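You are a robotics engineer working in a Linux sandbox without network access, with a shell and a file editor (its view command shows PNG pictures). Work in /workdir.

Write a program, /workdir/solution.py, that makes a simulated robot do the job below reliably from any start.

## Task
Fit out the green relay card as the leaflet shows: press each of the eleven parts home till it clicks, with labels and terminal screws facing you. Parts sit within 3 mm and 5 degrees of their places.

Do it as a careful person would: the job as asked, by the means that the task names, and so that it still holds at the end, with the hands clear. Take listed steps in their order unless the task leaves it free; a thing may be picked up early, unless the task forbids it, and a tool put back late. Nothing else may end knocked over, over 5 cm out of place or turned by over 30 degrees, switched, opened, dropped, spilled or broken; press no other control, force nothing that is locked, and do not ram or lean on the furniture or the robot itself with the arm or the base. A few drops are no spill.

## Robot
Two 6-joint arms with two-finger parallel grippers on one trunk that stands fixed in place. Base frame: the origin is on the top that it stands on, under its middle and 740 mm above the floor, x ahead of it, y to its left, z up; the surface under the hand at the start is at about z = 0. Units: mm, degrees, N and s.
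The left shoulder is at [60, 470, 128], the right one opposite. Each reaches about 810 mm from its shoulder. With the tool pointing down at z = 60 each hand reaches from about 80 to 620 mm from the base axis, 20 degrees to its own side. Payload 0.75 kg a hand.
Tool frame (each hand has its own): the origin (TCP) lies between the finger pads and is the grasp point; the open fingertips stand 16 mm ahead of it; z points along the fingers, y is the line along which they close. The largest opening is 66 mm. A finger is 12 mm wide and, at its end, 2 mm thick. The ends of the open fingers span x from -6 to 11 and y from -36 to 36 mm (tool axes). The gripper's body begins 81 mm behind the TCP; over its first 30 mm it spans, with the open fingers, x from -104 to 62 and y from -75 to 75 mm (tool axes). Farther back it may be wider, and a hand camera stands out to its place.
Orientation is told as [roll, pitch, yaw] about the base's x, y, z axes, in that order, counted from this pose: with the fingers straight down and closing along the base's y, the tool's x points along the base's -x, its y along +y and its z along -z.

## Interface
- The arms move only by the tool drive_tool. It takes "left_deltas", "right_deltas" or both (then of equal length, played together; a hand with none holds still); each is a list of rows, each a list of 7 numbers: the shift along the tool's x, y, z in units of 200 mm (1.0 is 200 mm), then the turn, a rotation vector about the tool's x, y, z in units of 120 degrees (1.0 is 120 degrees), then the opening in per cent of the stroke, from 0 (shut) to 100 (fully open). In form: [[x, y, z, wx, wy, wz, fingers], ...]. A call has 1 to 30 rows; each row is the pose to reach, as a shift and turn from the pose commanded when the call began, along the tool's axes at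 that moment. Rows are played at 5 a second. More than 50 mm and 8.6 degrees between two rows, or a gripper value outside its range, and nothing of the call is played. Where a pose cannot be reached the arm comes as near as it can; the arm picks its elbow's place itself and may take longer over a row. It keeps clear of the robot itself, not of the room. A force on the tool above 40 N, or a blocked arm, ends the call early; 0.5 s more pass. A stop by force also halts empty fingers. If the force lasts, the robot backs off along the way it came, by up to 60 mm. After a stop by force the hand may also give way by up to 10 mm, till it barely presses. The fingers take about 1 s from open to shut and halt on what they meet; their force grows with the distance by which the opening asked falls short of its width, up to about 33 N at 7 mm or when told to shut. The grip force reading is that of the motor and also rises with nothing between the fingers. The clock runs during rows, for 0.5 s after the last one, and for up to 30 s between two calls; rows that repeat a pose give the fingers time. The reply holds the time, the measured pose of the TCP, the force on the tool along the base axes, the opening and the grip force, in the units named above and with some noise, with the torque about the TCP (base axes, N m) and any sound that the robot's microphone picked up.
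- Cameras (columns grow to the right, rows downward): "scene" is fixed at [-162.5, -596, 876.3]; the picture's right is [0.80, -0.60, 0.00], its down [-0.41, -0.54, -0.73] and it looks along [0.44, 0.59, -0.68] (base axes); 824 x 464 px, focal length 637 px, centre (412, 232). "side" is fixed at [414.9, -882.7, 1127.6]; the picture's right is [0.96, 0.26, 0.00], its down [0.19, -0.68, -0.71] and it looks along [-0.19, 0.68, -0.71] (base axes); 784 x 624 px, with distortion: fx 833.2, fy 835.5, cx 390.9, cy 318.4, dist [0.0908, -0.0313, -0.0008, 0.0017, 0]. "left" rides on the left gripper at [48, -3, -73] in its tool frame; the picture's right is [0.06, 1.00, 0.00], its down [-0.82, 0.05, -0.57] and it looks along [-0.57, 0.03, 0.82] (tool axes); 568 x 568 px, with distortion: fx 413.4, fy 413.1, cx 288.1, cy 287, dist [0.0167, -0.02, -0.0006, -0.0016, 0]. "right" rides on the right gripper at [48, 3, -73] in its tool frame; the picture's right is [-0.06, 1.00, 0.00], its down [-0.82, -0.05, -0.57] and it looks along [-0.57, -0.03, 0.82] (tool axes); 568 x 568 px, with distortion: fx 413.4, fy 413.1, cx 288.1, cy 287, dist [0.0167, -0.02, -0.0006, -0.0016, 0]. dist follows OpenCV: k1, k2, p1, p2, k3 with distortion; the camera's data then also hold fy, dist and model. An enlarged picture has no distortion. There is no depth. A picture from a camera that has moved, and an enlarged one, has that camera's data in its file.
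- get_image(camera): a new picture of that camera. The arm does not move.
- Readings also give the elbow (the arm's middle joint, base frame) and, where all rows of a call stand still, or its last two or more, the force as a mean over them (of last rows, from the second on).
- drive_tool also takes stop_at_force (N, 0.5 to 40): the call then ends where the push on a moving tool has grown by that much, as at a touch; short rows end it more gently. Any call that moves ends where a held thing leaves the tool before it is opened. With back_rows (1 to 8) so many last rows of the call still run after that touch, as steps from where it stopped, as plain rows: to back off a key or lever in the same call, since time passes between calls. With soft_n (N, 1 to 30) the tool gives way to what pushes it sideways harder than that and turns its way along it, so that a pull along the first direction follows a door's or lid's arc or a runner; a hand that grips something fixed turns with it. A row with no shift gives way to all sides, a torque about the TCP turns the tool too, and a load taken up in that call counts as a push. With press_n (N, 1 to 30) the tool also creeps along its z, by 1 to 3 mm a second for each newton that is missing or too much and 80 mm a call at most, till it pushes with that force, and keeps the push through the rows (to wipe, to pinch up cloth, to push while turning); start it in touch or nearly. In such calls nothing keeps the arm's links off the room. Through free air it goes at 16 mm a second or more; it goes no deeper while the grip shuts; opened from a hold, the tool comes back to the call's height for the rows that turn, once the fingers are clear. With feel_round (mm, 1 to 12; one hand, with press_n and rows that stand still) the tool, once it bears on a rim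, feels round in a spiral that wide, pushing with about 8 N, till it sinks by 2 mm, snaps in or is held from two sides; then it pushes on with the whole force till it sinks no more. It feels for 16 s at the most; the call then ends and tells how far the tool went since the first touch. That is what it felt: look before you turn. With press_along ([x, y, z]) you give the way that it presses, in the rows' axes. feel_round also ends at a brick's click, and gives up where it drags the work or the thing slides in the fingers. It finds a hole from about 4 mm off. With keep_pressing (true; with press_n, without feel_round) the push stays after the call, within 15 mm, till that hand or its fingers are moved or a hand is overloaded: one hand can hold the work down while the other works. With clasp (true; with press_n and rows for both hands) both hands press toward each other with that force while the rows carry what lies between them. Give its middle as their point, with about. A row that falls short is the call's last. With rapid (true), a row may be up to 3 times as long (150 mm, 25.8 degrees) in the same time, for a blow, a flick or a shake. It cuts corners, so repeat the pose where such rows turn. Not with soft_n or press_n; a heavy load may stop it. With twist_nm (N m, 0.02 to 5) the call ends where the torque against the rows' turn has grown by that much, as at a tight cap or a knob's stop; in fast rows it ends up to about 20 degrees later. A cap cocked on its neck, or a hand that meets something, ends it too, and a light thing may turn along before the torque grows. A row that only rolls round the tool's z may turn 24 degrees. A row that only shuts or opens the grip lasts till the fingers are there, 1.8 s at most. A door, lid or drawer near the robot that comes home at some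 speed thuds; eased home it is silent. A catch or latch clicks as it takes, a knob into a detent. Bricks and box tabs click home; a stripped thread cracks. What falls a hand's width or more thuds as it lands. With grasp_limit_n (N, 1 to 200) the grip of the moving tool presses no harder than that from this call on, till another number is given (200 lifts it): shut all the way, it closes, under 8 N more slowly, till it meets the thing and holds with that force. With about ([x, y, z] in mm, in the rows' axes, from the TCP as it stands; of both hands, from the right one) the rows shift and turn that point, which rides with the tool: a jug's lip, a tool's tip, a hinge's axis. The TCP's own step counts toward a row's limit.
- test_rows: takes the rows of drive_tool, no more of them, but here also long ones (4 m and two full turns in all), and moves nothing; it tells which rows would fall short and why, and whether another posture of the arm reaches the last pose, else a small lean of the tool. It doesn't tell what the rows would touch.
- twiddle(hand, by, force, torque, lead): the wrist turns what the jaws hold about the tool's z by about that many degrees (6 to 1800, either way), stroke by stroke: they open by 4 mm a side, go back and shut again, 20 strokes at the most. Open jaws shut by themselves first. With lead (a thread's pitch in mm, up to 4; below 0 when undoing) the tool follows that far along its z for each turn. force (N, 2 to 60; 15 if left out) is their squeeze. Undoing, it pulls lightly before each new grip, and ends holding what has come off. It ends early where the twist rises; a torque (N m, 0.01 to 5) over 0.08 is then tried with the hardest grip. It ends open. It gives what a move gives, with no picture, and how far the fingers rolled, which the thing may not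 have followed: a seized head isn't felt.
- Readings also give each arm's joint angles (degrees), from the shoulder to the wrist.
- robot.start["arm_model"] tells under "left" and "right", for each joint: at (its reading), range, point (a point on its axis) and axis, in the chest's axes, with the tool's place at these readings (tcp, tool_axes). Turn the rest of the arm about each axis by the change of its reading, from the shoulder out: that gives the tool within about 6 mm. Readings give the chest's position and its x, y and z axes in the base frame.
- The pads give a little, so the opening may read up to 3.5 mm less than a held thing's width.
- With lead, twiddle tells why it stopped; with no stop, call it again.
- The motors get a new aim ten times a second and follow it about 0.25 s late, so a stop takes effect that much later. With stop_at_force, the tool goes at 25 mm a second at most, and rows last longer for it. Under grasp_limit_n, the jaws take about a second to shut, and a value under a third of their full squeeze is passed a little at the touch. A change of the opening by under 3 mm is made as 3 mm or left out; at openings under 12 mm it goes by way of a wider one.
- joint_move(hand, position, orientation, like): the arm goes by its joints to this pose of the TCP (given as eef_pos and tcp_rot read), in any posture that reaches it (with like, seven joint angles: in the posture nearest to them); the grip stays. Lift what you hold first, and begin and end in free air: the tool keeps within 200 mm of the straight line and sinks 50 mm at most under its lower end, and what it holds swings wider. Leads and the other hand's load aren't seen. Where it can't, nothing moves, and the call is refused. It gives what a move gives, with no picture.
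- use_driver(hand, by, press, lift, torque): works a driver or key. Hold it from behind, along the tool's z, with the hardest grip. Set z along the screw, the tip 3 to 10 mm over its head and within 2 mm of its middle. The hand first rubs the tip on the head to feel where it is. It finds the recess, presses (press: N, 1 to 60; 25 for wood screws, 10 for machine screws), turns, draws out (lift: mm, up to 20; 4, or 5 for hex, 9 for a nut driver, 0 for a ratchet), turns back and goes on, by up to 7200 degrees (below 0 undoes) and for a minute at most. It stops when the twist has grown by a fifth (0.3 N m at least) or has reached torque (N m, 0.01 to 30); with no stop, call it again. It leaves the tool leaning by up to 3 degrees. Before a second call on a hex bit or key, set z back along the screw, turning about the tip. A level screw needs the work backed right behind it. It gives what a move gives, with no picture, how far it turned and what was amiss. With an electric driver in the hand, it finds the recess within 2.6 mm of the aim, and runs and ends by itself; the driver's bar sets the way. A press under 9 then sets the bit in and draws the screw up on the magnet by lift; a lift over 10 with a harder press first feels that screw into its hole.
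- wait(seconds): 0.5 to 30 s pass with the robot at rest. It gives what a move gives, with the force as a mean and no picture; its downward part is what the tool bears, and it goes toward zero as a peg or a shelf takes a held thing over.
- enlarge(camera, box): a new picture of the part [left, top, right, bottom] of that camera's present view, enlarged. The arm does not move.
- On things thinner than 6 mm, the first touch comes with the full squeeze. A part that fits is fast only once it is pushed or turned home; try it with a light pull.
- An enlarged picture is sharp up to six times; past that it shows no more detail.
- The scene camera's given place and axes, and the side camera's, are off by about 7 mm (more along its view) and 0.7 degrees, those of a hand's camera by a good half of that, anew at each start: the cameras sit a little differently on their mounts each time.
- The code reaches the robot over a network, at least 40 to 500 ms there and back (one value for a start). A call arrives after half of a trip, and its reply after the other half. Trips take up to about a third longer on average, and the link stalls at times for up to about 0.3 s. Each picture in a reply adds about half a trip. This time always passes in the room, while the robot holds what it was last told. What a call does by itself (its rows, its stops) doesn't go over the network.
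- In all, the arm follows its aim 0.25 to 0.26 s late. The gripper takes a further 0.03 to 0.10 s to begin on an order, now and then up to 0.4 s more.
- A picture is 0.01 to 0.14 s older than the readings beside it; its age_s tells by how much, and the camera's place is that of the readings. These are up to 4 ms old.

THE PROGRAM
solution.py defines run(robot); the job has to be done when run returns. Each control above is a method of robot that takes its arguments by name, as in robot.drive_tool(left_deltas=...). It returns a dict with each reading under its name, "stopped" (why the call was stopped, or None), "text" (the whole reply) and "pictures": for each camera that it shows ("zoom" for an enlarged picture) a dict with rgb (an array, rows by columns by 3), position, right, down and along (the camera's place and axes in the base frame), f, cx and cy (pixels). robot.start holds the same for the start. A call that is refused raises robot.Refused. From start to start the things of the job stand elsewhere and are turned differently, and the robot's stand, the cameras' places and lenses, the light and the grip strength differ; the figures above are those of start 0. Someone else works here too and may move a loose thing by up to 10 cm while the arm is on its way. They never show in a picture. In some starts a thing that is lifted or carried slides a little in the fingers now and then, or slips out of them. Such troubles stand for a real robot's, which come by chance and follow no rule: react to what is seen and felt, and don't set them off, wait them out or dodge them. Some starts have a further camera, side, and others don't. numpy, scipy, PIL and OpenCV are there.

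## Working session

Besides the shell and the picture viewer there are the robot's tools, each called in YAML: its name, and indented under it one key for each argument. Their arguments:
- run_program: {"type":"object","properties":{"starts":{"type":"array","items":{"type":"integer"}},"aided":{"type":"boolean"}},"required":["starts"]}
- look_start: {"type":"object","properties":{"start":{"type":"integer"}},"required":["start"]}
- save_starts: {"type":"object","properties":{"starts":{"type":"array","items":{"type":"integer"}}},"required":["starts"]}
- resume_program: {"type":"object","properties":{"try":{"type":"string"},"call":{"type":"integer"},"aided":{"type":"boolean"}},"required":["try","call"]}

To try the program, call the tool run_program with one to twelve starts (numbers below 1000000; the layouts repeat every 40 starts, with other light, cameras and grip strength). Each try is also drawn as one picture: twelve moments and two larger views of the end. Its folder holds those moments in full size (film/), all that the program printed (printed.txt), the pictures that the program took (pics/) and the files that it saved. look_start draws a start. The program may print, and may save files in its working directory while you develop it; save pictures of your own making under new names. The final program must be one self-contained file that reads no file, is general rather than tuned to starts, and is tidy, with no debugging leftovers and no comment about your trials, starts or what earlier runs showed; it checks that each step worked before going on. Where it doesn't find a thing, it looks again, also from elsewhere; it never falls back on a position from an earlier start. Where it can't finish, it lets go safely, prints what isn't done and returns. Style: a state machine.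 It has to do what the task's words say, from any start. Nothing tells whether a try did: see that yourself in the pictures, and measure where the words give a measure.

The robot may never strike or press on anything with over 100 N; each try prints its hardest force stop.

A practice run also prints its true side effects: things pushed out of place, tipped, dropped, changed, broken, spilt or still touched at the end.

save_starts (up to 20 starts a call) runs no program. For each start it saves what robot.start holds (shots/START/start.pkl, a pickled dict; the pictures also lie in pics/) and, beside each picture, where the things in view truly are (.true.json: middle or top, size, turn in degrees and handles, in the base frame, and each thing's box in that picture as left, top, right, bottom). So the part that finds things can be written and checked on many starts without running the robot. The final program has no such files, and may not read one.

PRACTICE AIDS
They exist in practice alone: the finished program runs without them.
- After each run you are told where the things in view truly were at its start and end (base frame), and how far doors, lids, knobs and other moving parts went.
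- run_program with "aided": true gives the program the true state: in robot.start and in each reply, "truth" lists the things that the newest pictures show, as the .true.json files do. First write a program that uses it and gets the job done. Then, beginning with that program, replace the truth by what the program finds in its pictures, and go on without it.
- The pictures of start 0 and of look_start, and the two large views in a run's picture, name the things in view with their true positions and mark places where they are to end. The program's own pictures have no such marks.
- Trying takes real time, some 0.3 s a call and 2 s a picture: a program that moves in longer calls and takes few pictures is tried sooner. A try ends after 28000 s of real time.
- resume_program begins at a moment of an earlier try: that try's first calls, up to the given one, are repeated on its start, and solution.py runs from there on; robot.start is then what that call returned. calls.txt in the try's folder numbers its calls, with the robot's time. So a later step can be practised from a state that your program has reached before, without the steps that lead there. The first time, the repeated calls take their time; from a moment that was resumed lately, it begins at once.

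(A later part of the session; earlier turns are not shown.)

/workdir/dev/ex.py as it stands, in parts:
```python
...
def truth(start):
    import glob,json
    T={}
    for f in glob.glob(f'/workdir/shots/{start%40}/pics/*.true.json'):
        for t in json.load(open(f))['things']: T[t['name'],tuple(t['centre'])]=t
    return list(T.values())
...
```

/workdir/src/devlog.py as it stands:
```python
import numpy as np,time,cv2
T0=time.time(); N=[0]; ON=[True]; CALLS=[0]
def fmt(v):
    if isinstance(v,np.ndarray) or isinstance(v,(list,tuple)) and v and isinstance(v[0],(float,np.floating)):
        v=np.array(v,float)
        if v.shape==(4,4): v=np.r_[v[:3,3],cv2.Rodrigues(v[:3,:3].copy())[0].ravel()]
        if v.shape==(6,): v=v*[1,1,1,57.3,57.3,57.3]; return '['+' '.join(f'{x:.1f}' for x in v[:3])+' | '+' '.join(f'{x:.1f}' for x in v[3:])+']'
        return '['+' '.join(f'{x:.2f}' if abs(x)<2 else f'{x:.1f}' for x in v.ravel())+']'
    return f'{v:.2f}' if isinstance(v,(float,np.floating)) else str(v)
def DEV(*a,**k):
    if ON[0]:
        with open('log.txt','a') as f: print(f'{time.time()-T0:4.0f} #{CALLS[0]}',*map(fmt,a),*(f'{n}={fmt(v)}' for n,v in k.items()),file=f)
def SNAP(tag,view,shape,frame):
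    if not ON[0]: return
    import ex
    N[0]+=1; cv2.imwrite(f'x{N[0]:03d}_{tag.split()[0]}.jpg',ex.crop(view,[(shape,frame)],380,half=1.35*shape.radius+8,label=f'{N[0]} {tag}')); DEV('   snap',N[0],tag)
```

```bash
cd /workdir/dev; cat t_lf.py; echo ------; cat t_x.py; echo -----; cat ed.py; cat live.py; ls cache
```

```text
from live import *
import os
devlog.ON[0]=False
for d in sorted(sum((glob.glob(f'/workdir/runs/{r}*') for r in sys.argv[1:]),[])):
    run=d.split('/')[-1]; f=f'cache/lf_{run}.pkl'
    if os.path.exists(f) or not os.path.exists(d+'/calls.txt'): continue
    b,shots=survey_of(run)
    pts=np.dstack([PLAN,np.full(PLAN.shape[:2],3)])[:,95:]; out=[]
    for s in shots:
        px,valid=s.colours(pts); out.append((px.astype(np.float16),valid,s.camera[:3,3]))
    pickle.dump((b.card,out),open(f,'wb'))
------
from live import *
devlog.ON[0]=False
def first(run): return restore(run,sorted(int(re.findall(r'ck(\d+)',c)[0]) for c in glob.glob(f'/workdir/runs/{run}/ck*.pkl'))[3]).bench
for d in sorted(glob.glob('/workdir/runs/03[4678]*')+glob.glob('/workdir/runs/040*')):
    run=d.split('/')[-1]
    try: b=first(run)
    except Exception: continue
    T=[t for t in truth(int(run.split('start')[1])) if t['name']=='leaflet']; tr=[t for t in truth(int(run.split('start')[1])) if 'tray' in t['name']][0]['centre']
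    T=[np.array(t['centre']) for t in T]+[np.array([tr[0]+261,tr[1]-195,133])]
    L=[apply(t.frame,(153,0,0))+[15,0,0] for t in b.things if len(t.shape.solids)==1 and abs(t.shape.radius-LEAFLET.radius)<1]
    print(run[9:],[min((l-t for t in T),key=norm)[:2].round().astype(int).tolist() for l in L],len(b.things),end='; ')
print()
b=first('040_start236'); a=b.right
true=blocks_of(LEAFLET,shift(541-92,-560,0)@LEAFLET_SLOPE)
for l in open('/workdir/runs/040_start236/plays.txt'):
    c,j=l.split(' ',1); j=json.loads(j)
    if 178<int(c)<228 and j['side']=='right':
        T,P,_=a.linkage.chain(np.array(j['read'])+a.offsets)
        print(c,T[:3,3].round(),'wrist',P[4].round(),'hand',clearance(T,hand_balls(33),true,-99,200).round(),'forearm',true[0].distance(np.linspace(P[2],P[4],20)).min().round())
-----
def sub(f,a,b,c=1):
    f='/workdir/src/'+[x for x in __import__('os').listdir('/workdir/src') if x.startswith(f)][0] if '/' not in f else f
    s=open(f).read(); assert a in s,(f,a); open(f,'w').write(s.replace(a,b,c))
def between(f,a,b,new):
    f='/workdir/src/'+[x for x in __import__('os').listdir('/workdir/src') if x.startswith(f)][0] if '/' not in f else f
    s=open(f).read(); i=s.index(a); j=s.index(b,i) if b else len(s); open(f,'w').write(s[:i]+new+s[j:])
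import sys; sys.path[:0]=['/workdir/dev']
import ex
from ex import *
from s90_main import *
import traceback
def save(job):
    r=job.setbacks; job.setbacks=None; checkpoint(job); job.setbacks=r
def go(robot,resume=None,until=None,tweak=None,most=12,each=5):
    if resume is None:
        r=Counted(robot,0); job=Job(r)
    elif isinstance(resume[0],int):
        b=rebuilt(resume[0]); job=Job.__new__(Job); attach(robot,b,resume[1]); b.refuted=[]
        job.__dict__.update(bench=b,state=State.CHOOSE,waiting=list(b.parts),part=None,seat=None,last_seen=None,arm=None,move=None,load=None,failures=[],picks=0,presses=0,mishaps=0)
    else:
        job=restore(*resume); attach(robot,job.bench,resume[1])
    job.setbacks=(Trouble,robot.Refused)
    if tweak: tweak(job)
    try:
        while job.state is not State.DONE and not (until and until(job)):
            save(job); job.step()
            if job.state is State.RECOVER:
                most-=1
                if job.mishaps>=each and job.part: job.mishaps=max(job.mishaps,MOST_MISHAPS)
                if most<0: DEV('ABORT'); break
        save(job)
    except Exception:
        DEV(traceback.format_exc()); print(traceback.format_exc())
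def true(arm,name):
    o=arm.robot.get_image(camera=arm.side); t=o['truth']
    if isinstance(t,dict): t=t.get('things') or [x for v in t.values() for x in (v['things'] if isinstance(v,dict) else v)]
    return ' '.join(f"T{x['centre']} yaw {x['yaw']} tilt {x['tilt']}" for x in t if name in x['name'])
def load(robot,run,n):
    job=restore(run,n); attach(robot,job.bench,n); job.setbacks=(Trouble,robot.Refused); return job
import glob,json,re
def recall(run,call,gap=None,side=None):
    """job at the last checkpoint before a call, and the shot of that call"""
    d=f'/workdir/runs/{run}'; calls=[int(l.split()[0]) for l in open(d+'/calls.txt') if 'enlarge' in l]
    files=sorted(glob.glob(d+'/pics/*_zoom.png'),key=lambda f:int(f.split('/')[-1].split('_')[0])); f=dict(zip(calls[::-1],files[::-1]))[call]
    job=restore(run,max(n for n in (int(re.findall(r'ck(\d+)',c)[0]) for c in glob.glob(d+'/ck*.pkl')) if n<call))
    info={}
    try: info=json.loads([l for l in open(d+'/looks.txt') if l.startswith(f'{call} ')][0].split(' ',1)[1])
    except Exception: pass
    b=job.bench; a=getattr(b,side or info.get('side') or job.arm.side)
    data=json.load(open(f.replace('.png','.json'))); data['rgb']=cv2.imread(f)[:,:,::-1].copy()
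    a.local_offsets=np.array(info.get('local',np.zeros(6))); a.gap=gap if gap is not None else info.get('gap',a.gap)
    a.read_joints=np.array(info['joints']) if 'joints' in info else a.linkage.solve(camera_pose(data)@inv(a.told_mount))
    return job,a.placed(Shot(None,[Picture(data,a.balance)],arm=a,joints=a.read_joints,gap=a.gap))
_look=Arm.look
def _logged(self,*a,**k):
    s=_look(self,*a,**k)
    with open('looks.txt','a') as f: print(devlog.CALLS[0],json.dumps(dict(side=self.side,gap=self.gap,local=self.local_offsets.tolist(),joints=self.read_joints.tolist())),file=f)
    return s
Arm.look=_logged
def remount(b):
    c=b.calibration
    for a in b.arms:
        m=c.mounts[a][0]; C=carry(m[:3,3],TIP,np.eye(3)); c.mounts[a]=m,C.T@belief(.05,.4*DEG)@C
    for _ in range(4): c.improve()
_play=Arm.play
def _played(self,aims,rest=0):
    r=_play(self,aims,rest)
    if r is None:
        with open('plays.txt','a') as f: print(devlog.CALLS[0],json.dumps(dict(side=self.side,cmd=self.linkage.solve(self.command).tolist(),read=self.read_joints.tolist(),turning=self.turning.tolist(),force=self.force.tolist(),gap=self.gap,n=len(aims),rest=rest)),file=f)
    return r
Arm.play=_played
def survey_of(run):
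    """bench after the survey and its shots"""
    d=f'/workdir/runs/{run}'; n=sorted(int(re.findall(r'ck(\d+)',c)[0]) for c in glob.glob(d+'/ck*.pkl'))[1]
    b=restore(run,n).bench; shots=[]
    calls=[int(l.split()[0]) for l in open(d+'/calls.txt') if 'enlarge' in l]
    files=dict(zip(calls,sorted(glob.glob(d+'/pics/*_zoom.png'),key=lambda f:int(f.split('/')[-1].split('_')[0]))))
    for l in open(d+'/looks.txt'):
        c=int(l.split()[0]); info=json.loads(l.split(' ',1)[1])
        if c>n: break
        a=getattr(b,info['side']); f=files[c]; data=json.load(open(f.replace('.png','.json'))); data['rgb']=cv2.imread(f)[:,:,::-1].copy()
        a.local_offsets=np.zeros(6); a.read_joints=np.array(info['joints']) if 'joints' in info else a.linkage.solve(camera_pose(data)@inv(a.told_mount))
        a.other.read_joints=a.other.linkage.solve(home_pose(a.other))
        a.look=lambda *x: a.placed(Shot(None,[Picture(data,a.balance)],arm=a,joints=a.read_joints,gap=66))
        shots.append(b.look(a)); del a.look
    for p in b.parts: p.frame=None
    return b,shots
b0.pkl
b1.pkl
b22.pkl
b39.pkl
lf_034_start56.pkl
lf_034_start59.pkl
lf_034_start70.pkl
lf_034_start74.pkl
lf_036_start121.pkl
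lf_036_start123.pkl
lf_036_start125.pkl
lf_036_start128.pkl
lf_036_start129.pkl
lf_036_start133.pkl
lf_036_start135.pkl
lf_036_start138.pkl
lf_036_start142.pkl
lf_036_start159.pkl
lf_037_start162.pkl
lf_037_start167.pkl
lf_037_start177.pkl
lf_037_start181.pkl
lf_038_start200.pkl
lf_038_start204.pkl
lf_038_start206.pkl
lf_038_start210.pkl
lf_038_start211.pkl
lf_038_start212.pkl
lf_038_start214.pkl
lf_038_start220.pkl
lf_040_start224.pkl
lf_040_start227.pkl
lf_040_start231.pkl
lf_040_start232.pkl
lf_040_start233.pkl
lf_040_start235.pkl
lf_040_start236.pkl
lf_040_start238.pkl
```

```bash
cd /workdir; cat src/s70_bench.py; cat src/s45_room.py; grep -n "LEAFLET\|WALL" src/*.py
```

```text
from s66_detect import *


# ---------------------------------------------------------------- the work place

CELLS = np.array([(x, y, 5.0) for x in range(0, 561, 28) for y in range(-370, 561, 28)])


def as_shape(blocks):
    """Boxes round these blocks, for telling what they hide."""
    return Shape([box(0, 0, *(2 * (b.half[:2] + b.rounding)), -b.half[2], b.half[2], 'black').moved(b.frame)
                  if not b.rounding else cylinder(0, 0, b.rounding, -b.half[2], b.half[2], 'black').moved(b.frame)
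                  for b in blocks])


class Bench:
    """What is known of the work place, and how the hands get about in it."""

    def __init__(self, robot):
        self.arms = self.left, self.right = [Arm(robot, side) for side in ('left', 'right')]
        self.left.other, self.right.other = self.right, self.left
        self.calibration = Calibration(self.arms)
        self.things, self.refuted, self.slid = [], [], []
        self.parts = [Part(kind.shape, None, kind, seat) for kind in KINDS for seat in kind.seats]
        self.stand = [rod((0, 0, 0), (0, 0, 38), 52), rod((0, 0, 38), (0, 0, 110), 42),
                      rod((0, 0, 90), (-140, 0, 600), 28)]
        for arm in self.arms:
            self.stand += [rod(arm.foot, arm.foot + 22 * EZ, 110), rod(arm.foot, arm.foot + 160 * EZ, 70)]
        self.out = set(self.arms)

    @property
    def card(self):
        return self.calibration.card

    def arm_blocks(self, arm):
        tool, joints, _ = arm.linkage.chain(arm.joints)
        return [rod(joints[1], joints[2], 60), rod(joints[2], joints[3], 50),
                Block(tool @ shift(-25, 0, -110), np.array([90, 75, 127]))]

    def known(self, without=None):
        """The things whose places are known."""
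        things = self.things + self.parts + ([] if self.card is None else [Thing(CARD, self.card)])
        return [thing for thing in things if thing is not without and thing.frame is not None]

    def loose(self, without):
        """The light things that lie about."""
        return [thing for thing in self.known(without)
                if isinstance(thing, Part) and not thing.home or thing.shape is HOLDER]

    def fixed_blocks(self, without=None):
        return self.stand + [block for thing in self.known(without) for block in blocks_of(thing.shape, thing.frame)]

    def blocks(self, arm):
        """Everything that an arm has to keep clear of."""
        return arm.barred + self.arm_blocks(arm.other) + self.fixed_blocks()

    def go(self, arm, goal, load=None):
        """Takes a hand, with the thing that it holds, to a pose in free air; the other one makes way."""
        self.park(arm.other)
        self.out.add(arm)
        self.follow(arm, goal, load)

    def go_to_best(self, arm, tools, worth):
        """Takes a hand to the worthiest of these poses to which there is a way.  Gives its index."""
        for index in np.argsort(-worth)[:30]:
            with suppress(NoWay):
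                self.go(arm, tools[index])
                return index
        raise Trouble('there is no place to look from')

    def follow(self, arm, goal, load=None):
        points = hand_balls(max(arm.gap, arm.opening))
        if load:
            points = np.vstack([points, balls(apply(load.frame, grid_points(load.shape.low, load.shape.high, 14)), 0)])
        arm.local_offsets = np.zeros(6)
        stopped = arm.drive(route(arm, goal, points, self.blocks(arm)))
        if stopped:
            raise Trouble('the hand was stopped on its way: ' + stopped)
        arm.jump(goal)

    def park(self, arm):
        if arm in self.out:
            self.follow(arm, home_pose(arm))
            self.out.remove(arm)

    def look(self, arm, points=None):
        shot = arm.look(points)
        shoulder, elbow = arm.linkage.chain(arm.joints)[1][1:3]
        robot = self.stand + self.arm_blocks(arm.other) + [rod(shoulder, elbow, 45)]
        shot.blockers.append((as_shape(robot), np.eye(4), 0))
        return shot

    def register(self, shot, load=None):
        """Corrects where the hand is by as much of the card as a shot shows.  Gives whether any did."""
        hiding = [(part.shape, part.frame, 2) for part in self.parts if part.frame is not None]
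        hiding += [(load.shape, shot.tool @ load.frame, 3)] if load else []
        view = View(shot.camera, shot.pictures, shot.blockers + hiding)
        fit = fit_shape([view], CARD, self.card, [6, 4, 2, 1, 0.7], 1.5, belief(3, 0.7 * DEG))
        DEV('register', q=fit.quality, support=fit.support, tool=difference(self.card @ inv(fit.frame) @ shot.tool, shot.tool))
        if fit.quality < 0.6 or fit.support < 60:
            return False
        shot.arm.anchor(shot, self.card @ inv(fit.frame))
        return True

    def free_outlooks(self, arm, *arguments):
        tools = outlooks(arm, *arguments)
        return tools[clearance(tools, hand_balls(FULL_GAP)[::3], self.blocks(arm)) > 25]

    def effort(self, arm, tools):
        """About how many seconds the arm needs to get to these poses."""
        return (np.abs(arm.linkage.solve(tools) - arm.joints) * (2.5, 2.5, 2, 2, 2, 1.8)).max(-1)

    def calibrate(self, arm, count):
        """Looks at the card in postures that differ as much as may be.  Gives the shots."""
        shots, postures, seen = [], [], 0
        for attempt in range(count + 6):
            ahead = (260, (60, -90, 210)[attempt % 3], 0)
            tools = self.free_outlooks(arm, ahead if self.card is None else self.card[:3, 3],
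                                       330 if arm is self.right or not seen else 260, (0, 15, 30, 42), 12)
            joints = arm.linkage.solve(tools)
            novelty = np.min([norm(joints - posture) for posture in postures] + [np.full(len(tools), 1.5)], 0)
            steepness = -(tools @ arm.mount)[:, 2, 2]
            best = self.go_to_best(arm, tools, novelty + 2 * steepness - 0.15 * self.effort(arm, tools))
            postures.append(joints[best])
            shots.append(self.look(arm))
            if not self.calibration.has_mount(arm):
                self.calibration.find_mount(arm, shots[-1])
            fit = find_card(arm.placed(shots[-1]), self.card)
            if fit:
                arm.balance = colour_balance(shots[-1], fit.frame)
                for shot in shots:
                    shot.pictures[0].balance = arm.balance
                self.calibration.add(shots[-1], fit)
                seen += 1
            if seen == count:
                return shots
        raise Trouble('the card was not found')

    def sight(self, arm, cameras, cells):
        """How well (0 to 1) each camera pose shows each cell of the table."""
        steps = (np.arange(24) - 11.5) / 18
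        rays = unit(np.dstack([*np.meshgrid(steps, steps, indexing='ij'), np.ones((24, 24))])).reshape(-1, 3)
        free = np.isinf(finger_shape(FULL_GAP).cast(arm.mount[:3, 3], rays @ arm.mount[:3, :3].T, 4)[0]).reshape(24, 24)
        free[[0, -1]] = free[:, [0, -1]] = False
        toward = cells - cameras[:, None, :3, 3]
        seen = toward @ cameras[:, :3, :3]
        at = np.clip(seen[..., :2] / np.maximum(seen[..., 2:], 1) * 18 + 12, 0, 23).astype(int)
        return (free[at[..., 0], at[..., 1]] * np.clip((480 - norm(seen)) / 90, 0, 1)
                * np.clip((-unit(toward)[..., 2] - 0.6) / 0.2, 0, 1))

    def scan(self, arm, cells, need):
        """Yields shots of the table till the cells are seen as well as they need to be."""
        self.park(arm.other)
        targets = np.unique(np.round(cells[need > 0.3] / 90) * 90, axis=0)
        tools = self.free_outlooks(arm, targets, 320, (0, 22))
        sights = self.sight(arm, tools @ arm.mount, cells)
        need = need.copy()
        while len(tools) and (sights @ need).max() > 6:
            worth = sights @ need / (8 + self.effort(arm, tools))
            best = self.go_to_best(arm, tools, worth)
            shot = self.look(arm)
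            need *= 1 - sights[best] * np.where(shot.unhidden(cells), 1, 0.7)
            sights[worth >= worth[best]] = 0
            yield shot
from s25_hand import *


# ---------------------------------------------------------------- obstacles

@dataclass
class Block:
    """A box about a frame's origin, grown by rounding across that frame's z."""
    frame: np.ndarray
    half: np.ndarray
    rounding: float = 0.0

    def distance(self, points):
        beyond = np.abs(apply(inv(self.frame), points)) - self.half
        across = norm(np.maximum(beyond[:, :2], 0)) + np.minimum(beyond[:, :2].max(1), 0) - self.rounding
        return (np.hypot(np.maximum(across, 0), np.maximum(beyond[:, 2], 0))
                + np.minimum(np.maximum(across, beyond[:, 2]), 0))


def blocks_of(shape, frame):
    """A block round each solid of a shape, but for the slight ones."""
    bounds = [(solid.rings.min((0, 1)), solid.rings.max((0, 1))) for solid in shape.solids]
    return [Block(frame @ shift((low + high) / 2), (high - low) / 2) for low, high in bounds
            if (high - low).min() > 0.5 and (high - low).max() > 4.5]


def rod(start, end, radius):
    start, end = np.array(start, float), np.array(end, float)
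    along = unit(end - start)
    across = unit(np.cross(along, (0.36, 0.8, 0.48)))
    return Block(pose(np.c_[across, np.cross(along, across), along], (start + end) / 2),
                 EZ * norm(end - start) / 2, radius)


def clearance(tools, points, blocks, floor=0.0, far=30.0):
    """For each tool pose, how far its points (with their radii) stay off the blocks and the table."""
    tools = np.reshape(tools, (-1, 4, 4))
    placed = (points[:, :3] @ np.swapaxes(tools[:, :3, :3], 1, 2) + tools[:, None, :3, 3]).reshape(-1, 3)
    radii = np.tile(points[:, 3], len(tools))
    room = np.minimum(placed[:, 2] - floor - radii, far)
    x, y, z = placed.T.copy()
    for block in blocks:
        reach = np.abs(block.frame[:3, :3]) @ (block.half + block.rounding * (EX + EY)) + far + points[:, 3].max()
        middle = block.frame[:3, 3]
        near = np.flatnonzero((z < middle[2] + reach[2]) & (np.abs(x - middle[0]) < reach[0])
                              & (np.abs(y - middle[1]) < reach[1]))
        if len(near):
            room[near] = np.minimum(room[near], block.distance(placed[near]) - radii[near])
    return room.reshape(len(tools), len(points)).min(1)
src/s20_models.py:95:LEAFLET_SLOPE = turn(-EY * 60 * DEG)
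src/s20_models.py:96:LEAFLET = Shape([box(153, 0, 306, 420, -70, 0, 'white')])
src/s20_models.py:97:WALL = Shape([box(100, 0, 200, 2000, 0, 1500, 'white')])
src/s65_find.py:84:        things.append(Thing(LEAFLET, foot @ shift(-7, 0, 0) @ LEAFLET_SLOPE))
src/s65_find.py:86:    return things + [Thing(WALL, shift(things[0].frame[0, 3] + 185, 0, 0))]
src/s72_seek.py:8:    bench.things = [Thing(LEAFLET, shift(420, y, 0) @ LEAFLET_SLOPE) for y in (-560, -140, 280)]
src/s72_seek.py:9:    bench.things.append(Thing(WALL, shift(610, 0, 0)))
```

View /workdir/start0/pics/000_scene.png

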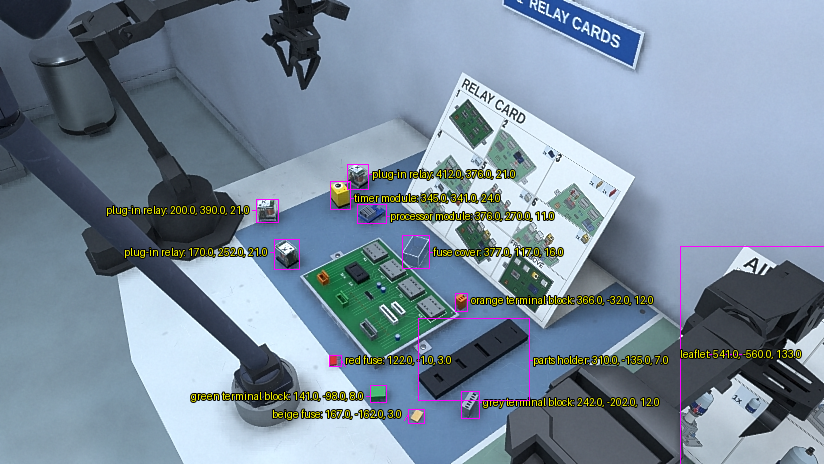

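```bash
cd /workdir; cat src/s72_seek.py; cat src/s60_motion.py
```

```text
from s70_bench import *


# ---------------------------------------------------------------- looking for the parts

def survey(bench):
    """Calibrates both arms, looks the table over and notes what stands on it."""
    bench.things = [Thing(LEAFLET, shift(420, y, 0) @ LEAFLET_SLOPE) for y in (-560, -140, 280)]
    bench.things.append(Thing(WALL, shift(610, 0, 0)))
    for arm in bench.arms:
        arm.jump(home_pose(arm))
    bench.out, shots = set(), []
    for arm, count in ((bench.left, 4), (bench.right, 3)):
        shots += bench.calibrate(arm, count)
        need = own_cells(bench, arm)
        for shot in shots:
            need *= 1 - bench.sight(shot.arm, shot.arm.placed(shot).camera[None], CELLS)[0] * shot.unhidden(CELLS)
        shots += bench.scan(arm, CELLS, need)
    boxes = find_box(shots, HOLDER, 'black'), find_box(shots, TRAY, 'red')
    bench.things = find_leaflets(shots, bench.card) + [thing for thing in boxes if thing]
    spot_parts(bench, shots, 0.45)


def own_cells(bench, arm):
    """1 for the cells of the table on an arm's side, else 0."""
    bare = np.min([block.distance(CELLS) for block in bench.stand], 0) > 0
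    return 1.0 * (bare & ((CELLS[:, 1] > 0) == (arm is bench.left)))


def spot_parts(bench, shots, least):
    """Seeks the missing parts in these shots, the most striking kinds first."""
    lookouts = [Lookout(shot, bench.known()) for shot in shots]
    for kind in sorted(KINDS, key=lambda k: (not k.shape.opaque.any(), k.shape.radius < 25, not k.colour, not k.keyed)):
        missing = [part for part in bench.parts if part.kind is kind and part.frame is None]
        if not missing:
            continue
        possible = partial(could_lie, bench, kind)
        for rating, frame in candidates(lookouts, bench.known(), kind, len(missing), possible):
            if missing and rating > least and possible(frame):
                part = missing.pop()
                part.frame = frame
                DEV('spotted', kind.name, rating, frame)
                for lookout in lookouts:
                    lookout.blank(part, 3)


def could_lie(bench, kind, frame):
    """Whether a missing part could have this pose."""
    middle = apply(frame, kind.shape.middle)
    placed = [part for part in bench.parts if part.frame is not None]
    if (any(norm(middle - part.middle) < 25 for part in placed if part.kind is kind)
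            or any(norm(middle - place) < 10 for other, place in bench.refuted if other is kind)):
        return False
    boxes = [Block(part.frame @ shift(part.shape.middle), part.shape.high - part.shape.middle) for part in placed]
    return fits_in(kind, frame, bench.fixed_blocks() + boxes)


def search(bench, part, last_seen, doubt):
    """Looks for a part round where it was last, then all over the table; the further, the more doubt there is."""
    shots = []
    for arm in bench.arms:
        arm.opening = FULL_GAP
    for reach, least in ((130, 0.55 + 0.1 * doubt), (np.inf, 0.42)):
        near = norm((CELLS - last_seen)[:, :2]) < reach
        for arm in sorted(bench.arms, key=lambda arm: norm(arm.linkage.shoulder - last_seen)):
            for shot in bench.scan(arm, CELLS, near * own_cells(bench, arm)):
                shots.append(shot)
                spot_parts(bench, [shot], 0.66 + 0.04 * doubt)
                if part.frame is not None:
                    return
        for other in bench.parts:
            if reach == np.inf and not other.home:
                other.frame = None  # the missing part may have been taken for this one
        spot_parts(bench, shots, least)
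        if part.frame is not None:
            return
    bench.refuted = []
    raise Trouble('it is nowhere to be seen')


def close_view(bench, part, earlier):
    """A view of a part from close by, and from another side than the earlier ones."""
    middle, radius = part.middle, part.shape.radius
    others = bench.known(part)
    probes = apply(part.frame, part.shape.middle + (part.shape.high - part.shape.middle) * spread_directions(14))
    choices = []
    for arm in bench.arms:
        tools = bench.free_outlooks(arm, middle, 190, (22, 40))
        eyes, which = np.unique((tools @ arm.mount)[:, :3, 3].round(), axis=0, return_inverse=True)
        worth = np.array([among(View(shift(eye), []), others, middle, radius).unhidden(probes).mean()
                          + sum(min(norm(eye - view.camera[:3, 3]), 170) / 200 for view in earlier)
                          + norm((eye - middle)[:2]) / 400 for eye in eyes])
        bias = 0.15 * (arm in bench.out) - norm(arm.linkage.shoulder - middle) / 600
        choices.append((arm, tools, worth[which.ravel()] + bias - 0.06 * bench.effort(arm, tools)))
    arm, tools, worth = max(choices, key=lambda choice: choice[2].max(initial=-np.inf))
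    arm.opening = FULL_GAP
    bench.go_to_best(arm, tools, worth)
    shot = bench.look(arm, middle + (radius + 35) * spread_directions(20))
    bench.register(shot)
    for thing in bench.loose(part):
        refresh(bench, shot, thing)
    return among(shot, others, middle, radius + 30)


def refresh(bench, shot, thing):
    """Sets a thing's place by a shot, if it shows there."""
    view = among(shot, bench.known(thing), thing.middle, thing.shape.radius)
    fit = fit_shape([view], thing.shape, thing.frame, [4, 2.5, 1.5, 1], 1.5, belief((3, 3, 1), 0.7 * DEG))
    if fit.quality > 0.6 and fit.support > 60:
        thing.frame = fit.frame


def grounded(shape, frame):
    """A pose put right on the table, if it is nearly there."""
    lowest = apply(frame, shape.corners)[:, 2].min()
    return shift(0, 0, -lowest * (lowest < 3.5)) @ frame


def inspect(bench, part):
    """Looks at a part till it is clear how it lies.  Gives whether it is there at all."""
    kind, views = part.kind, []
    ways = [(0, part.frame)]
    for _ in range(3):
        views.insert(0, close_view(bench, part, views))
        lowest = apply(part.frame, kind.shape.corners)[:, 2].min()
        arguments = views, kind, part.middle, 14
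        ways = [rated(views, kind, frame, LYING) for _, frame in ways]
        ways = distinct(kind, ways + readings(*arguments, kind.rests(), lowest * (lowest > 5)), 4)
        if 0.42 < ways[0][0] < 0.7 and kind.shape.radius < 25:
            ways = distinct(kind, ways + readings(*arguments, spread_directions(70), max(lowest, 1)), 4)
        ways = second_thoughts(views, kind, ways)
        DEV('inspect', kind.name, [float(w[0]) for w in ways], ways[0][1], moved=kind.gap(ways[0][1], part.frame))
        SNAP(f'inspect {ways[0][0]:.2f}', views[0], kind.shape, ways[0][1])
        if ways[0][0] < 0.45 or not fits_in(kind, ways[0][1], bench.fixed_blocks(part)):
            return False
        part.frame = grounded(kind.shape, ways[0][1])
        if ways[0][0] > 0.62 and all(rating < ways[0][0] - 0.1 / len(views) for rating, _ in ways[1:]):
            return True
    return ways[0][0] > 0.52
from s45_room import *
from s55_calib import *


# ---------------------------------------------------------------- finding a way

JOINT_MARGIN = np.array([8, 5, 24, 70, 8, 10]) * DEG
LEAST_WRIST_BEND = 14 * DEG
WAY_ROOM = 17.0


class NoWay(Trouble):
    """No clear way leads to a pose."""


def slack(arm, joints):
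    """How far joint angles stay inside the range that is used; below zero where they do not."""
    low, high = arm.linkage.limits.T + (JOINT_MARGIN, -JOINT_MARGIN)
    low[4], high[2] = LEAST_WRIST_BEND, 168 * DEG
    return np.nan_to_num(np.minimum(joints - low, high - joints).min(-1), nan=-1)


def lifted(arm, tool, points, level):
    """Poses that raise the lowest point to level: straight up while the arm reaches, then by the shoulder."""
    rise = level - (apply(tool, points[:, :3])[:, 2] - points[:, 3]).min()
    poses = [tool]
    while rise > 0.1:
        step = min(rise, 10 + 10 * len(poses), 35)
        higher = shift(0, 0, step) @ poses[-1]
        if slack(arm, arm.linkage.solve(higher)) < -2 * DEG:
            reach = norm((poses[-1][:3, 3] - arm.linkage.shoulder)[:2])
            higher = arm.linkage.tool(arm.linkage.solve(poses[-1]) - np.eye(6)[1] * step / max(reach, 200))
        poses.append(higher)
        rise -= step
    return poses


def sweep(arm, start, goal):
    """Poses from start to goal with all joints turning evenly, gentle at both ends."""
    first, last = arm.linkage.solve(start), arm.linkage.solve(goal)
    probes = [arm.linkage.tool(first + (last - first) * share) for share in np.linspace(0, 1, 7)]
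    steps = np.array([apart(a, b) for a, b in zip(probes, probes[1:])]) / (44, 6.5 * DEG)
    length = np.r_[0, np.cumsum(steps.max(1) + 1e-6)]
    strides = np.r_[0.4, np.ones(int(length[-1] + 0.1)), 0.5, 0.1]
    shares = np.interp(np.cumsum(strides) / strides.sum() * length[-1], length, np.linspace(0, 1, 7))
    return [arm.linkage.tool(first + (last - first) * share) for share in shares]


def home_pose(arm):
    return pose(tool_axes(0), arm.linkage.shoulder * (1, 1, 0) + (230, 0, 230))


def route(arm, goal, points, blocks):
    """A clear way for the hand (its points) to goal: up, across and down."""
    start = arm.tool
    first, last = arm.linkage.solve(start), arm.linkage.solve(goal)
    home = arm.linkage.solve(home_pose(arm))
    drawn_in = [arm.linkage.tool(np.r_[joints[0], home[1:5], joints[5]])
                for joints in (first, (first + last) / 2, last)]
    ways = []
    for by_way_of in ([], drawn_in[1:2], drawn_in[::2]):
        for level in (WAY_ROOM + 5, 50, 70, 90, 130, 190):
            up, down = lifted(arm, start, points, level), lifted(arm, goal, points, level)[::-1]
            stops = [up[-1], *by_way_of, down[0]]
            across = [step for a, b in zip(stops, stops[1:]) for step in sweep(arm, a, b)]
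            dense = [step for a, b in zip([up[-1]] + across, across) for step in line(a, b, 16)]
            room = clearance(dense, points, blocks).min()
            ways.append((room, up[1:] + across + down[1:]))
            if room >= WAY_ROOM:
                return ways[-1][1]
    room, way = max(ways, key=lambda entry: entry[0])
    if room < min(4, clearance(start, points, blocks)[0] - 1):
        DEV('NO WAY', start, goal, [float(w[0]) for w in ways], first / DEG / 57.3 * 57.3, last / DEG)
        raise NoWay('there is no clear way')
    return way


def outlooks(arm, targets, distance, slants, rolls=8):
    """Tool poses in reach whose camera sees a target between the fingers, slanted that far from above."""
    sight = unit(np.array([-0.5, 0, 0.87]))
    level = rot(EY * np.arcsin(-sight[0]))
    leans = [rot(np.array([np.cos(a), np.sin(a), 0]) * slant * DEG)
             for slant in slants for a in np.arange(8 if slant else 1) * np.pi / 4]
    axes = np.array([lean @ tool_axes(yaw) @ level for lean in leans for yaw in np.arange(rolls) * 2 * np.pi / rolls])
    targets = np.reshape(targets, (-1, 1, 3))
    tools = np.tile(np.eye(4), (len(targets), len(axes), 1, 1))
    tools[..., :3, :3], tools[..., :3, 3] = axes, targets - axes @ (arm.mount[:3, 3] + distance * sight)
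    tools = tools.reshape(-1, 4, 4)
    return tools[slack(arm, arm.linkage.solve(tools)) > 0]
```

```bash
cd /workdir/dev; cat ex.py | head -60; python - <<'E'
from live import *
for s in range(40):
    T=truth(s)
    L=[t for t in T if t['name']=='leaflet']; tr=[t for t in T if 'tray' in t['name']]
    c=[t for t in T if 'card' in t['name']]
    print(s,[(t['centre'],t['yaw']) for t in L],[(t['centre'],t['yaw']) for t in tr],[t['centre'] for t in c])
E
```

```text
import sys; sys.path[:0]=['/workdir/src','/workdir/dev']
from s80_handle import *
import devlog
import pickle,time,ba
np.set_printoptions(precision=2,suppress=True,linewidth=200)
U=np.array([1,1,1,1/DEG,1/DEG,1/DEG])
def aimat(arm,P,dist,yaw,pitch=0,roll=0,ray=(-.45,0,.89)):
    R=tool_axes(yaw*DEG,pitch*DEG)@rot(EX*roll*DEG); return pose(R,np.array(P,float)-R@(arm.mount[:3,3]+np.array(ray)*dist))
def calibrate(robot):
    a=Arm(robot,'left'); cal=Calibration([a]); C=pose(rot(-EZ*np.pi/2),(252,70,0))
    for k,(d,y,p,r) in enumerate(((300,-80,0,0),(230,-170,10,0),(200,10,15,0),(170,-60,20,10),(230,-70,-15,-10))):
        a.jump(aimat(a,(250,80,16),d,y,p,r)); a.drive([],1); s=a.look()
        if k==0: cal.find_mount(a,s); a.placed(s)
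        f=fit_shape([s],CARD,C if cal.card is None else cal.card,[20,16,12,8,4,2,1,1],2,belief(30,.1))
        if f.quality<.65: f=fit_shape([s],CARD,f.frame,[12,8,6,4,2,1,1],2,belief(30,.1))
        if f.quality<.65: print('bad',f.quality); continue
        cal.add(s,f); print('cal',round(f.quality,2),a.offsets/DEG,difference(a.mount,a.told_mount)*U,cal.card[:3,3])
    print(np.array(cal.misses)*U)
    return a,cal
N=[0]
def snap(s,items,tag):
    N[0]+=1; cv2.imwrite(f'x{N[0]:03d}_{tag}.png',ba.draw(s,items,reach=.7))
def settle(a,goal,tol=.6,n=6,off=np.eye(4),gain=.8,ztol=1.2):
    for i in range(n):
        e=difference(goal@off,a.tool@off); print('  settle',e*U,a.force)
        if norm(e[:2])<tol and abs(e[2])<ztol: return True
        a.trim=a.trim+e*([gain]*3+[.3]*3); a.move(goal)
def locate(a,shape,xy,bases,yaw=-60,pitch=15):
    P=np.r_[xy,10]; a.jump(aimat(a,P,210,yaw,pitch)); a.drive([],1)
    s=a.look(P+grid_points((-40,-40,-10),(40,40,40),100)); best=[]
    w=Window(s,s.pictures[0],P+[0,0,8],70,.7)
    for B in bases:
        for y in range(0,360,8):
            F=turn(EZ*y*DEG)@B; c=apply(F,shape.corners); F=shift(np.r_[xy,0]-np.r_[apply(F,shape.middle)[:2],c[:,2].min()])@F
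            best.append(w.match(shape,F,16))
    best.sort(key=lambda b:-b[0])
    f=max((fit_shape([s],shape,F,[3,2,1.5,1,.7],1,belief((5,5,.7),(.03,.03,.2))) for _,F in best[:4]),key=lambda f:f.quality)
    print('located',best[0][0],f.quality,f.frame[:3,3]); snap(s,[(shape,f.frame)],'loc'); return f.frame
def inhand(a,shape,G,tag,cal=None):
    s=a.look(apply(a.tool@G,shape.corners),40)
    f=fit_shape([s],shape,s.tool@G,[3,2,1.5,1,.7,.5],.7,belief(3,.1)); G2=inv(s.tool)@f.frame
    print(tag,'q',round(f.quality,2),'slip',difference(G2,G)*U,'sd',np.sqrt(np.diag(np.linalg.inv(f.information)))*U,'gap',a.gap,a.squeeze)
    if cal: print('   in card',difference(inv(cal.card)@f.frame,np.eye(4))*U)
    snap(s,[(shape,f.frame)],tag); return G2
def keep(name,**k):
    a=k['a']; r=a.robot; a.robot=None; pickle.dump(k,open('/workdir/dev/'+name+'.pkl','wb')); a.robot=r
def back(robot,name):
    k=pickle.load(open('/workdir/dev/'+name+'.pkl','rb')); k['a'].robot=robot; k['a'].read(robot.start); return k
def sound(a):
    t=[l for l in a.heard.split('\n') if not l.startswith(('left_','right_','time_s','chest','left joints allow','right joints allow')) and l]; a.heard=''; return t
def loadshot(a,f,gap):
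    import json
    d=json.load(open(f.replace('.png','.json'))); d['rgb']=cv2.imread(f)[:,:,::-1].copy()
    return a.placed(Shot(None,[Picture(d)],arm=a,joints=a.linkage.solve(camera_pose(d)@inv(a.told_mount)),gap=gap))
def survey(start):
    import glob
    import s70_bench; s70_bench.Thing=Thing
    b,shots=pickle.load(open(sorted(glob.glob(f'/workdir/runs/*_start{start}/survey.pkl'))[-1],'rb'))
    for s in shots:
        s.arm.placed(s)
0 [([541.0, -560.0, 133.0], -90.0)] [([280.0, -365.0, 15.0], -90.0)] []
1 [([541.0, 70.0, 133.0], -90.0)] [([280.0, -365.0, 15.0], -90.0)] []
2 [([591.0, -510.0, 133.0], -90.0)] [([330.0, -315.0, 15.0], -90.0)] []
3 [([552.0, 62.0, 133.0], -90.0)] [([280.0, -365.0, 15.0], -90.0)] []
4 [([591.0, 120.0, 133.0], -90.0)] [([330.0, -315.0, 15.0], -90.0)] []
5 [([581.0, 153.0, 133.0], -90.0)] [([330.0, -315.0, 15.0], -90.0)] []
6 [([536.0, 51.0, 133.0], -89.0)] [([280.0, -365.0, 15.0], -90.0)] []
7 [([541.0, -560.0, 133.0], -90.0), ([548.0, 109.0, 133.0], -89.0)] [([280.0, -365.0, 15.0], -90.0)] []
8 [([584.0, 99.0, 133.0], -93.0)] [([330.0, -315.0, 15.0], -90.0)] []
9 [([599.0, 96.0, 133.0], -90.0)] [([330.0, -365.0, 15.0], -90.0)] []
10 [([593.0, 156.0, 133.0], -88.0)] [([330.0, -315.0, 15.0], -90.0)] []
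11 [([541.0, 70.0, 133.0], -90.0)] [([280.0, -365.0, 15.0], -90.0)] []
12 [([591.0, -510.0, 133.0], -90.0), ([540.0, 213.0, 133.0], -86.0)] [([330.0, -315.0, 15.0], -90.0)] []
13 [([541.0, 68.0, 133.0], -92.0)] [([280.0, -365.0, 15.0], -90.0)] []
14 [([548.0, 163.0, 133.0], -91.0)] [([280.0, -315.0, 15.0], -90.0)] []
15 [([541.0, -560.0, 133.0], -90.0), ([541.0, 70.0, 133.0], -90.0)] [([280.0, -365.0, 15.0], -90.0)] []
16 [([547.0, 93.0, 133.0], -89.0)] [([280.0, -365.0, 15.0], -90.0)] []
17 [([553.0, 88.0, 133.0], -90.0)] [([280.0, -365.0, 15.0], -90.0)] []
18 [([546.0, 49.0, 133.0], -90.0)] [([280.0, -365.0, 15.0], -90.0)] []
19 [([526.0, 146.0, 133.0], -88.0)] [([280.0, -365.0, 15.0], -90.0)] []
20 [([541.0, -560.0, 133.0], -90.0), ([532.0, 58.0, 133.0], -90.0)] [([280.0, -365.0, 15.0], -90.0)] []
21 [([518.0, 142.0, 133.0], -92.0)] [([280.0, -365.0, 15.0], -90.0)] []
22 [([526.0, 63.0, 133.0], -89.0)] [([280.0, -365.0, 15.0], -90.0)] []
23 [([541.0, -560.0, 133.0], -90.0), ([531.0, 82.0, 133.0], -88.0)] [([280.0, -365.0, 15.0], -90.0)] []
24 [([541.0, 70.0, 133.0], -90.0)] [([280.0, -365.0, 15.0], -90.0)] []
25 [([592.0, 65.0, 133.0], -90.0)] [([330.0, -315.0, 15.0], -90.0)] []
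26 [([544.0, 135.0, 133.0], -90.0)] [([280.0, -365.0, 15.0], -90.0)] []
27 [([536.0, 109.0, 133.0], -87.0)] [([280.0, -365.0, 15.0], -90.0)] []
28 [([603.0, 85.0, 133.0], -90.0)] [([330.0, -365.0, 15.0], -90.0)] []
29 [([541.0, -560.0, 133.0], -90.0), ([541.0, 70.0, 133.0], -90.0)] [([280.0, -365.0, 15.0], -90.0)] []
30 [([541.0, -560.0, 133.0], -90.0), ([546.0, 74.0, 133.0], -89.0)] [([280.0, -365.0, 15.0], -90.0)] []
31 [([587.0, 93.0, 133.0], -87.0)] [([330.0, -365.0, 15.0], -90.0)] []
32 [([541.0, -560.0, 133.0], -90.0), ([533.0, 183.0, 133.0], -92.0)] [([280.0, -365.0, 15.0], -90.0)] []
33 [([591.0, -460.0, 133.0], -90.0), ([599.0, 196.0, 133.0], -91.0)] [([330.0, -265.0, 15.0], -90.0)] []
34 [([541.0, 112.0, 133.0], -89.0)] [([280.0, -365.0, 15.0], -90.0)] []
35 [([537.0, 113.0, 133.0], -87.0)] [([280.0, -365.0, 15.0], -90.0)] []
36 [([531.0, 168.0, 133.0], -91.0)] [([280.0, -365.0, 15.0], -90.0)] []
37 [([541.0, 70.0, 133.0], -90.0)] [([280.0, -365.0, 15.0], -90.0)] []
38 [([579.0, 83.0, 133.0], -89.0)] [([330.0, -365.0, 15.0], -90.0)] []
39 [([591.0, -510.0, 133.0], -90.0)] [([330.0, -315.0, 15.0], -90.0)] []
```

```bash
cd /workdir; sed -n 1,140p src/s30_vision.py; grep -n "COLOUR\|HUE" src/s10_shape.py src/s20_models.py src/s00_head.py | head; sed -n 1,30p src/s10_shape.py
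```

```text
from s10_shape import *


# ---------------------------------------------------------------- pictures and edge fitting

DARK_FLOOR = 14.0
LOG_PALETTE = np.log(np.array(list(PALETTE.values()) + [(90, 90, 90)], np.float32) + DARK_FLOOR)
BRIGHTNESS = LOG_PALETTE.mean(1)
HUE = LOG_PALETTE - BRIGHTNESS[:, None]


def likeness(pixels, colour, light=1.0):
    """How well log-colour pixels (0 to 1) suit a palette colour on a face lit that well."""
    bright = pixels.mean(-1)
    hue, wanted = pixels - bright[..., None], HUE[colour]
    depth = dot(wanted, wanted)
    share = np.clip(dot(hue, wanted) / (depth + 1e-6), 0.5, 1.4)
    miss = dot(hue, hue) - 2 * share * dot(hue, wanted) + share ** 2 * depth
    excess = bright - BRIGHTNESS[colour]
    black = colour == COLOUR['black']
    lowest = np.where(black, -9, -1.25 + 0.6 * np.clip(light, 0, 1))
    beyond = np.maximum(np.maximum(excess - 0.45, lowest - excess), 0)
    spread = 0.075 + 0.1 * black + 0.12 * np.sqrt(depth) + 0.2 * np.maximum(4.1 - bright, 0)
    return np.exp(-miss / (2 * spread ** 2) - (beyond / 0.25) ** 2 / 2)


class Picture:
    """An undistorted picture, with the gains that balance its colours."""

    def __init__(self, data, balance=(1, 1, 1)):
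        self.f, self.centre = data['f'], np.array([data['cx'], data['cy']]) - 0.5
        rgb = data['rgb']
        if 'dist' in data:
            lens = np.array([[self.f, 0, self.centre[0]], [0, data['fy'], self.centre[1]], [0, 0, 1]])
            square = lens.copy()
            square[1, 1] = self.f
            maps = cv2.initUndistortRectifyMap(lens, np.array(data['dist']), None, square, rgb.shape[1::-1], cv2.CV_32F)
            rgb = cv2.remap(rgb, *maps, cv2.INTER_CUBIC, borderMode=cv2.BORDER_REPLICATE)
        self.rgb, self.size = rgb, np.array(rgb.shape[1::-1])
        self.balance = balance

    @lru_cache(maxsize=16)
    def blurred(self, level, balance):
        return cv2.GaussianBlur(self.rgb * np.float32(balance), (0, 0), 0.3 + 0.4 * 2 ** (level / 2))

    def pixels(self, points):
        return self.centre + self.f * points[..., :2] / np.maximum(points[..., 2:], 1e-3)

    def holds(self, points, margin=4):
        at = self.pixels(points)
        return ((at > margin) & (at < self.size - 1 - margin)).all(-1)

    def sample(self, at, step):
        """The colours at these pixels, smoothed for samples that lie step pixels apart."""
        smooth = self.blurred(max(0, round(2 * np.log2(step))), tuple(self.balance))
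        flat = at.reshape(-1, at.shape[-2], 2).astype(np.float32)
        values = cv2.remap(smooth, flat, None, cv2.INTER_LINEAR, borderMode=cv2.BORDER_REPLICATE)
        return values.reshape(*at.shape[:-1], 3)


@dataclass
class View:
    """Pictures from one camera pose, with the things (shape, pose, margin) that hide others."""
    camera: np.ndarray
    pictures: list
    blockers: list = field(default_factory=list)

    def unhidden(self, points):
        """Which base-frame points have no blocker in front of them."""
        free = np.ones(len(points), bool)
        for shape, frame, margin in self.blockers:
            back = inv(frame)
            eye = apply(back, self.camera[:3, 3])
            sight = apply(back, points) - eye
            free &= shape.cast(eye, unit(sight), margin, False)[0] > norm(sight)
        return free

    def outline(self, shape, frame, spacing):
        outline = shape.outline(apply(inv(frame), self.camera[:3, 3]), frame[2, :3], spacing)
        seen = apply(inv(self.camera) @ frame, outline.points)
        outline = outline.only(np.any([picture.holds(seen) for picture in self.pictures], 0))
        return outline.only(self.unhidden(apply(frame, outline.points)))

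    def colours(self, points, step=2):
        """The log colours in which base-frame points show, and which of them do show."""
        picture, seen = self.pictures[0], apply(inv(self.camera), points)
        shown = picture.holds(seen)
        shown[shown] = self.unhidden(points[shown])
        return np.log(picture.sample(picture.pixels(seen), step) + DARK_FLOOR), shown

    def colour_match(self, shape, frame, colour=None):
        """How well (0 to 1) a shape has the colours that the picture shows, with none of colour left over."""
        eye = apply(inv(frame), self.camera[:3, 3])
        across = np.linalg.svd([shape.middle - eye])[2][1:]
        steps = np.linspace(-1.2, 1.2, 36) * shape.radius
        grid = shape.middle + np.stack(np.meshgrid(steps, steps), -1).reshape(-1, 2) @ across
        rays = unit(grid - eye)
        distance, hit, normal = shape.cast(eye, rays)
        grid[hit >= 0] = eye + rays[hit >= 0] * distance[hit >= 0, None]
        pixels, shown = self.colours(apply(frame, grid), 1)
        inside = shown & (hit >= 0)
        suits = likeness(pixels, shape.colours[hit], normal @ frame[2, :3] / 2)
        left_over = 0
        if colour:
            beside = cv2.dilate((hit >= 0).reshape(36, 36).astype(np.uint8), np.ones((3, 3))).ravel() == 0
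            left_over = (likeness(pixels, COLOUR[colour], 0.3)[beside] > 0.7).sum()
        return suits @ inside / (inside.sum() + min(left_over, inside.sum()) + 1)


def edge_scores(profiles, outline, half_widths):
    """For colour profiles across edge points: the edge strength and its merit at each step."""
    logs = np.log(profiles + DARK_FLOOR)
    change = (profiles[:, 3:-1] - profiles[:, 1:-3]) / (0.5 * (profiles[:, 4:] + profiles[:, :-4]) + DARK_FLOOR)
    strength, lighter = np.sqrt(dot(change, change) / 3), change.mean(-1)
    sharpness = norm(profiles[:, 3:-1] - profiles[:, 1:-3])
    inside, outside = outline.inside[:, None], outline.outside[:, None]
    glossy = (COLOUR['board'], COLOUR['steel'], UNKNOWN)
    suits_in = likeness(logs[:, :-4], inside, outline.light_inside[:, None])
    suits_in = np.where(np.isin(inside, glossy), 0.5 + 0.5 * suits_in, suits_in)
    darker = np.clip((logs[:, 4:] - logs[:, :-4]).max(-1) / 0.6, 0, 0.9)
    suits_in = np.maximum(suits_in, darker * (inside == COLOUR['black']) * ~np.isin(outside, glossy))
    suits_out = np.where(np.isin(outside, glossy),
                         1 - 0.5 * likeness(logs[:, 4:], inside, 0.0),
                         likeness(logs[:, 4:], outside, outline.light_outside[:, None]))
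    merit = strength / (strength + 0.08) * (0.1 + 0.9 * suits_in) * (0.2 + 0.8 * suits_out)
    shade = np.where(outline.inside == outline.outside, outline.light_outside - outline.light_inside, 0)
    shade = shade + 2.0 * (outline.inside == COLOUR['black']) - 2.0 * (outline.outside == COLOUR['black'])
    merit *= np.where(lighter * np.where(np.abs(shade) > 0.6, shade, 0)[:, None] < 0, 0.4, 1)

    lines = np.flatnonzero(outline.width > 0)
    if len(lines):
        steps = np.arange(strength.shape[1], dtype=np.float32)
        rows = np.repeat(np.arange(len(lines), dtype=np.float32)[:, None], len(steps), 1)
        half = np.maximum(half_widths[lines, None], 1.1).astype(np.float32)
        slope = np.dstack([lighter[lines], (profiles[lines, 3:-1] - profiles[lines, 1:-3]).mean(-1)]).astype(np.float32)
        rise = np.maximum(cv2.remap(slope, steps - half, rows, cv2.INTER_LINEAR), 0)
        fall = np.maximum(-cv2.remap(slope, steps + half, rows, cv2.INTER_LINEAR), 0)
        sharpness[lines] = (np.sqrt(rise[..., 1]) + np.sqrt(fall[..., 1])) ** 2
        flanks = rise[..., 0] / (rise[..., 0] + 0.06) + fall[..., 0] / (fall[..., 0] + 0.06)
        merit[lines] = 0.55 * flanks * (0.5 + 0.5 * likeness(logs[lines, 2:-2], COLOUR['white'], 0.0))
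src/s10_shape.py:14:COLOUR = {name: index for index, name in enumerate(PALETTE)}
src/s10_shape.py:96:        self.colours = np.array([COLOUR[solid.colour] for solid in self.solids] + [UNKNOWN])
src/s10_shape.py:97:        self.opaque = self.colours[:-1] != COLOUR['glass']
from s00_head import *


# ---------------------------------------------------------------- shapes

PALETTE = {
    'board': (40, 115, 62), 'frame': (160, 165, 185), 'socket': (120, 126, 134),
    'black': (30, 31, 38), 'white': (200, 205, 220), 'steel': (115, 122, 138),
    'blue': (25, 60, 150), 'yellow': (190, 165, 35), 'orange': (200, 100, 30),
    'green': (48, 150, 70), 'grey': (125, 130, 145), 'red': (190, 32, 38),
    'beige': (205, 170, 100), 'copper': (125, 62, 32), 'lamp': (95, 165, 65),
    'inner': (40, 72, 48), 'glass': (80, 90, 100),
}
COLOUR = {name: index for index, name in enumerate(PALETTE)}
UNKNOWN = len(PALETTE)


class Solid:
    """A convex body, made of polygons (rings) that are stacked on each other."""

    def __init__(self, rings, colour, rounding=0.0, drawn=True):
        self.rings, self.colour, self.rounding, self.drawn = np.array(rings, float), colour, rounding, drawn

    def moved(self, frame):
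        return Solid(apply(frame, self.rings), self.colour, self.rounding, self.drawn)

    def faces(self):
        """Outward normals of the sides (level, corner), the bottom and the top."""
        rings, ahead = self.rings, np.roll(self.rings, -1, 1)
        middle = rings.mean((0, 1))
```

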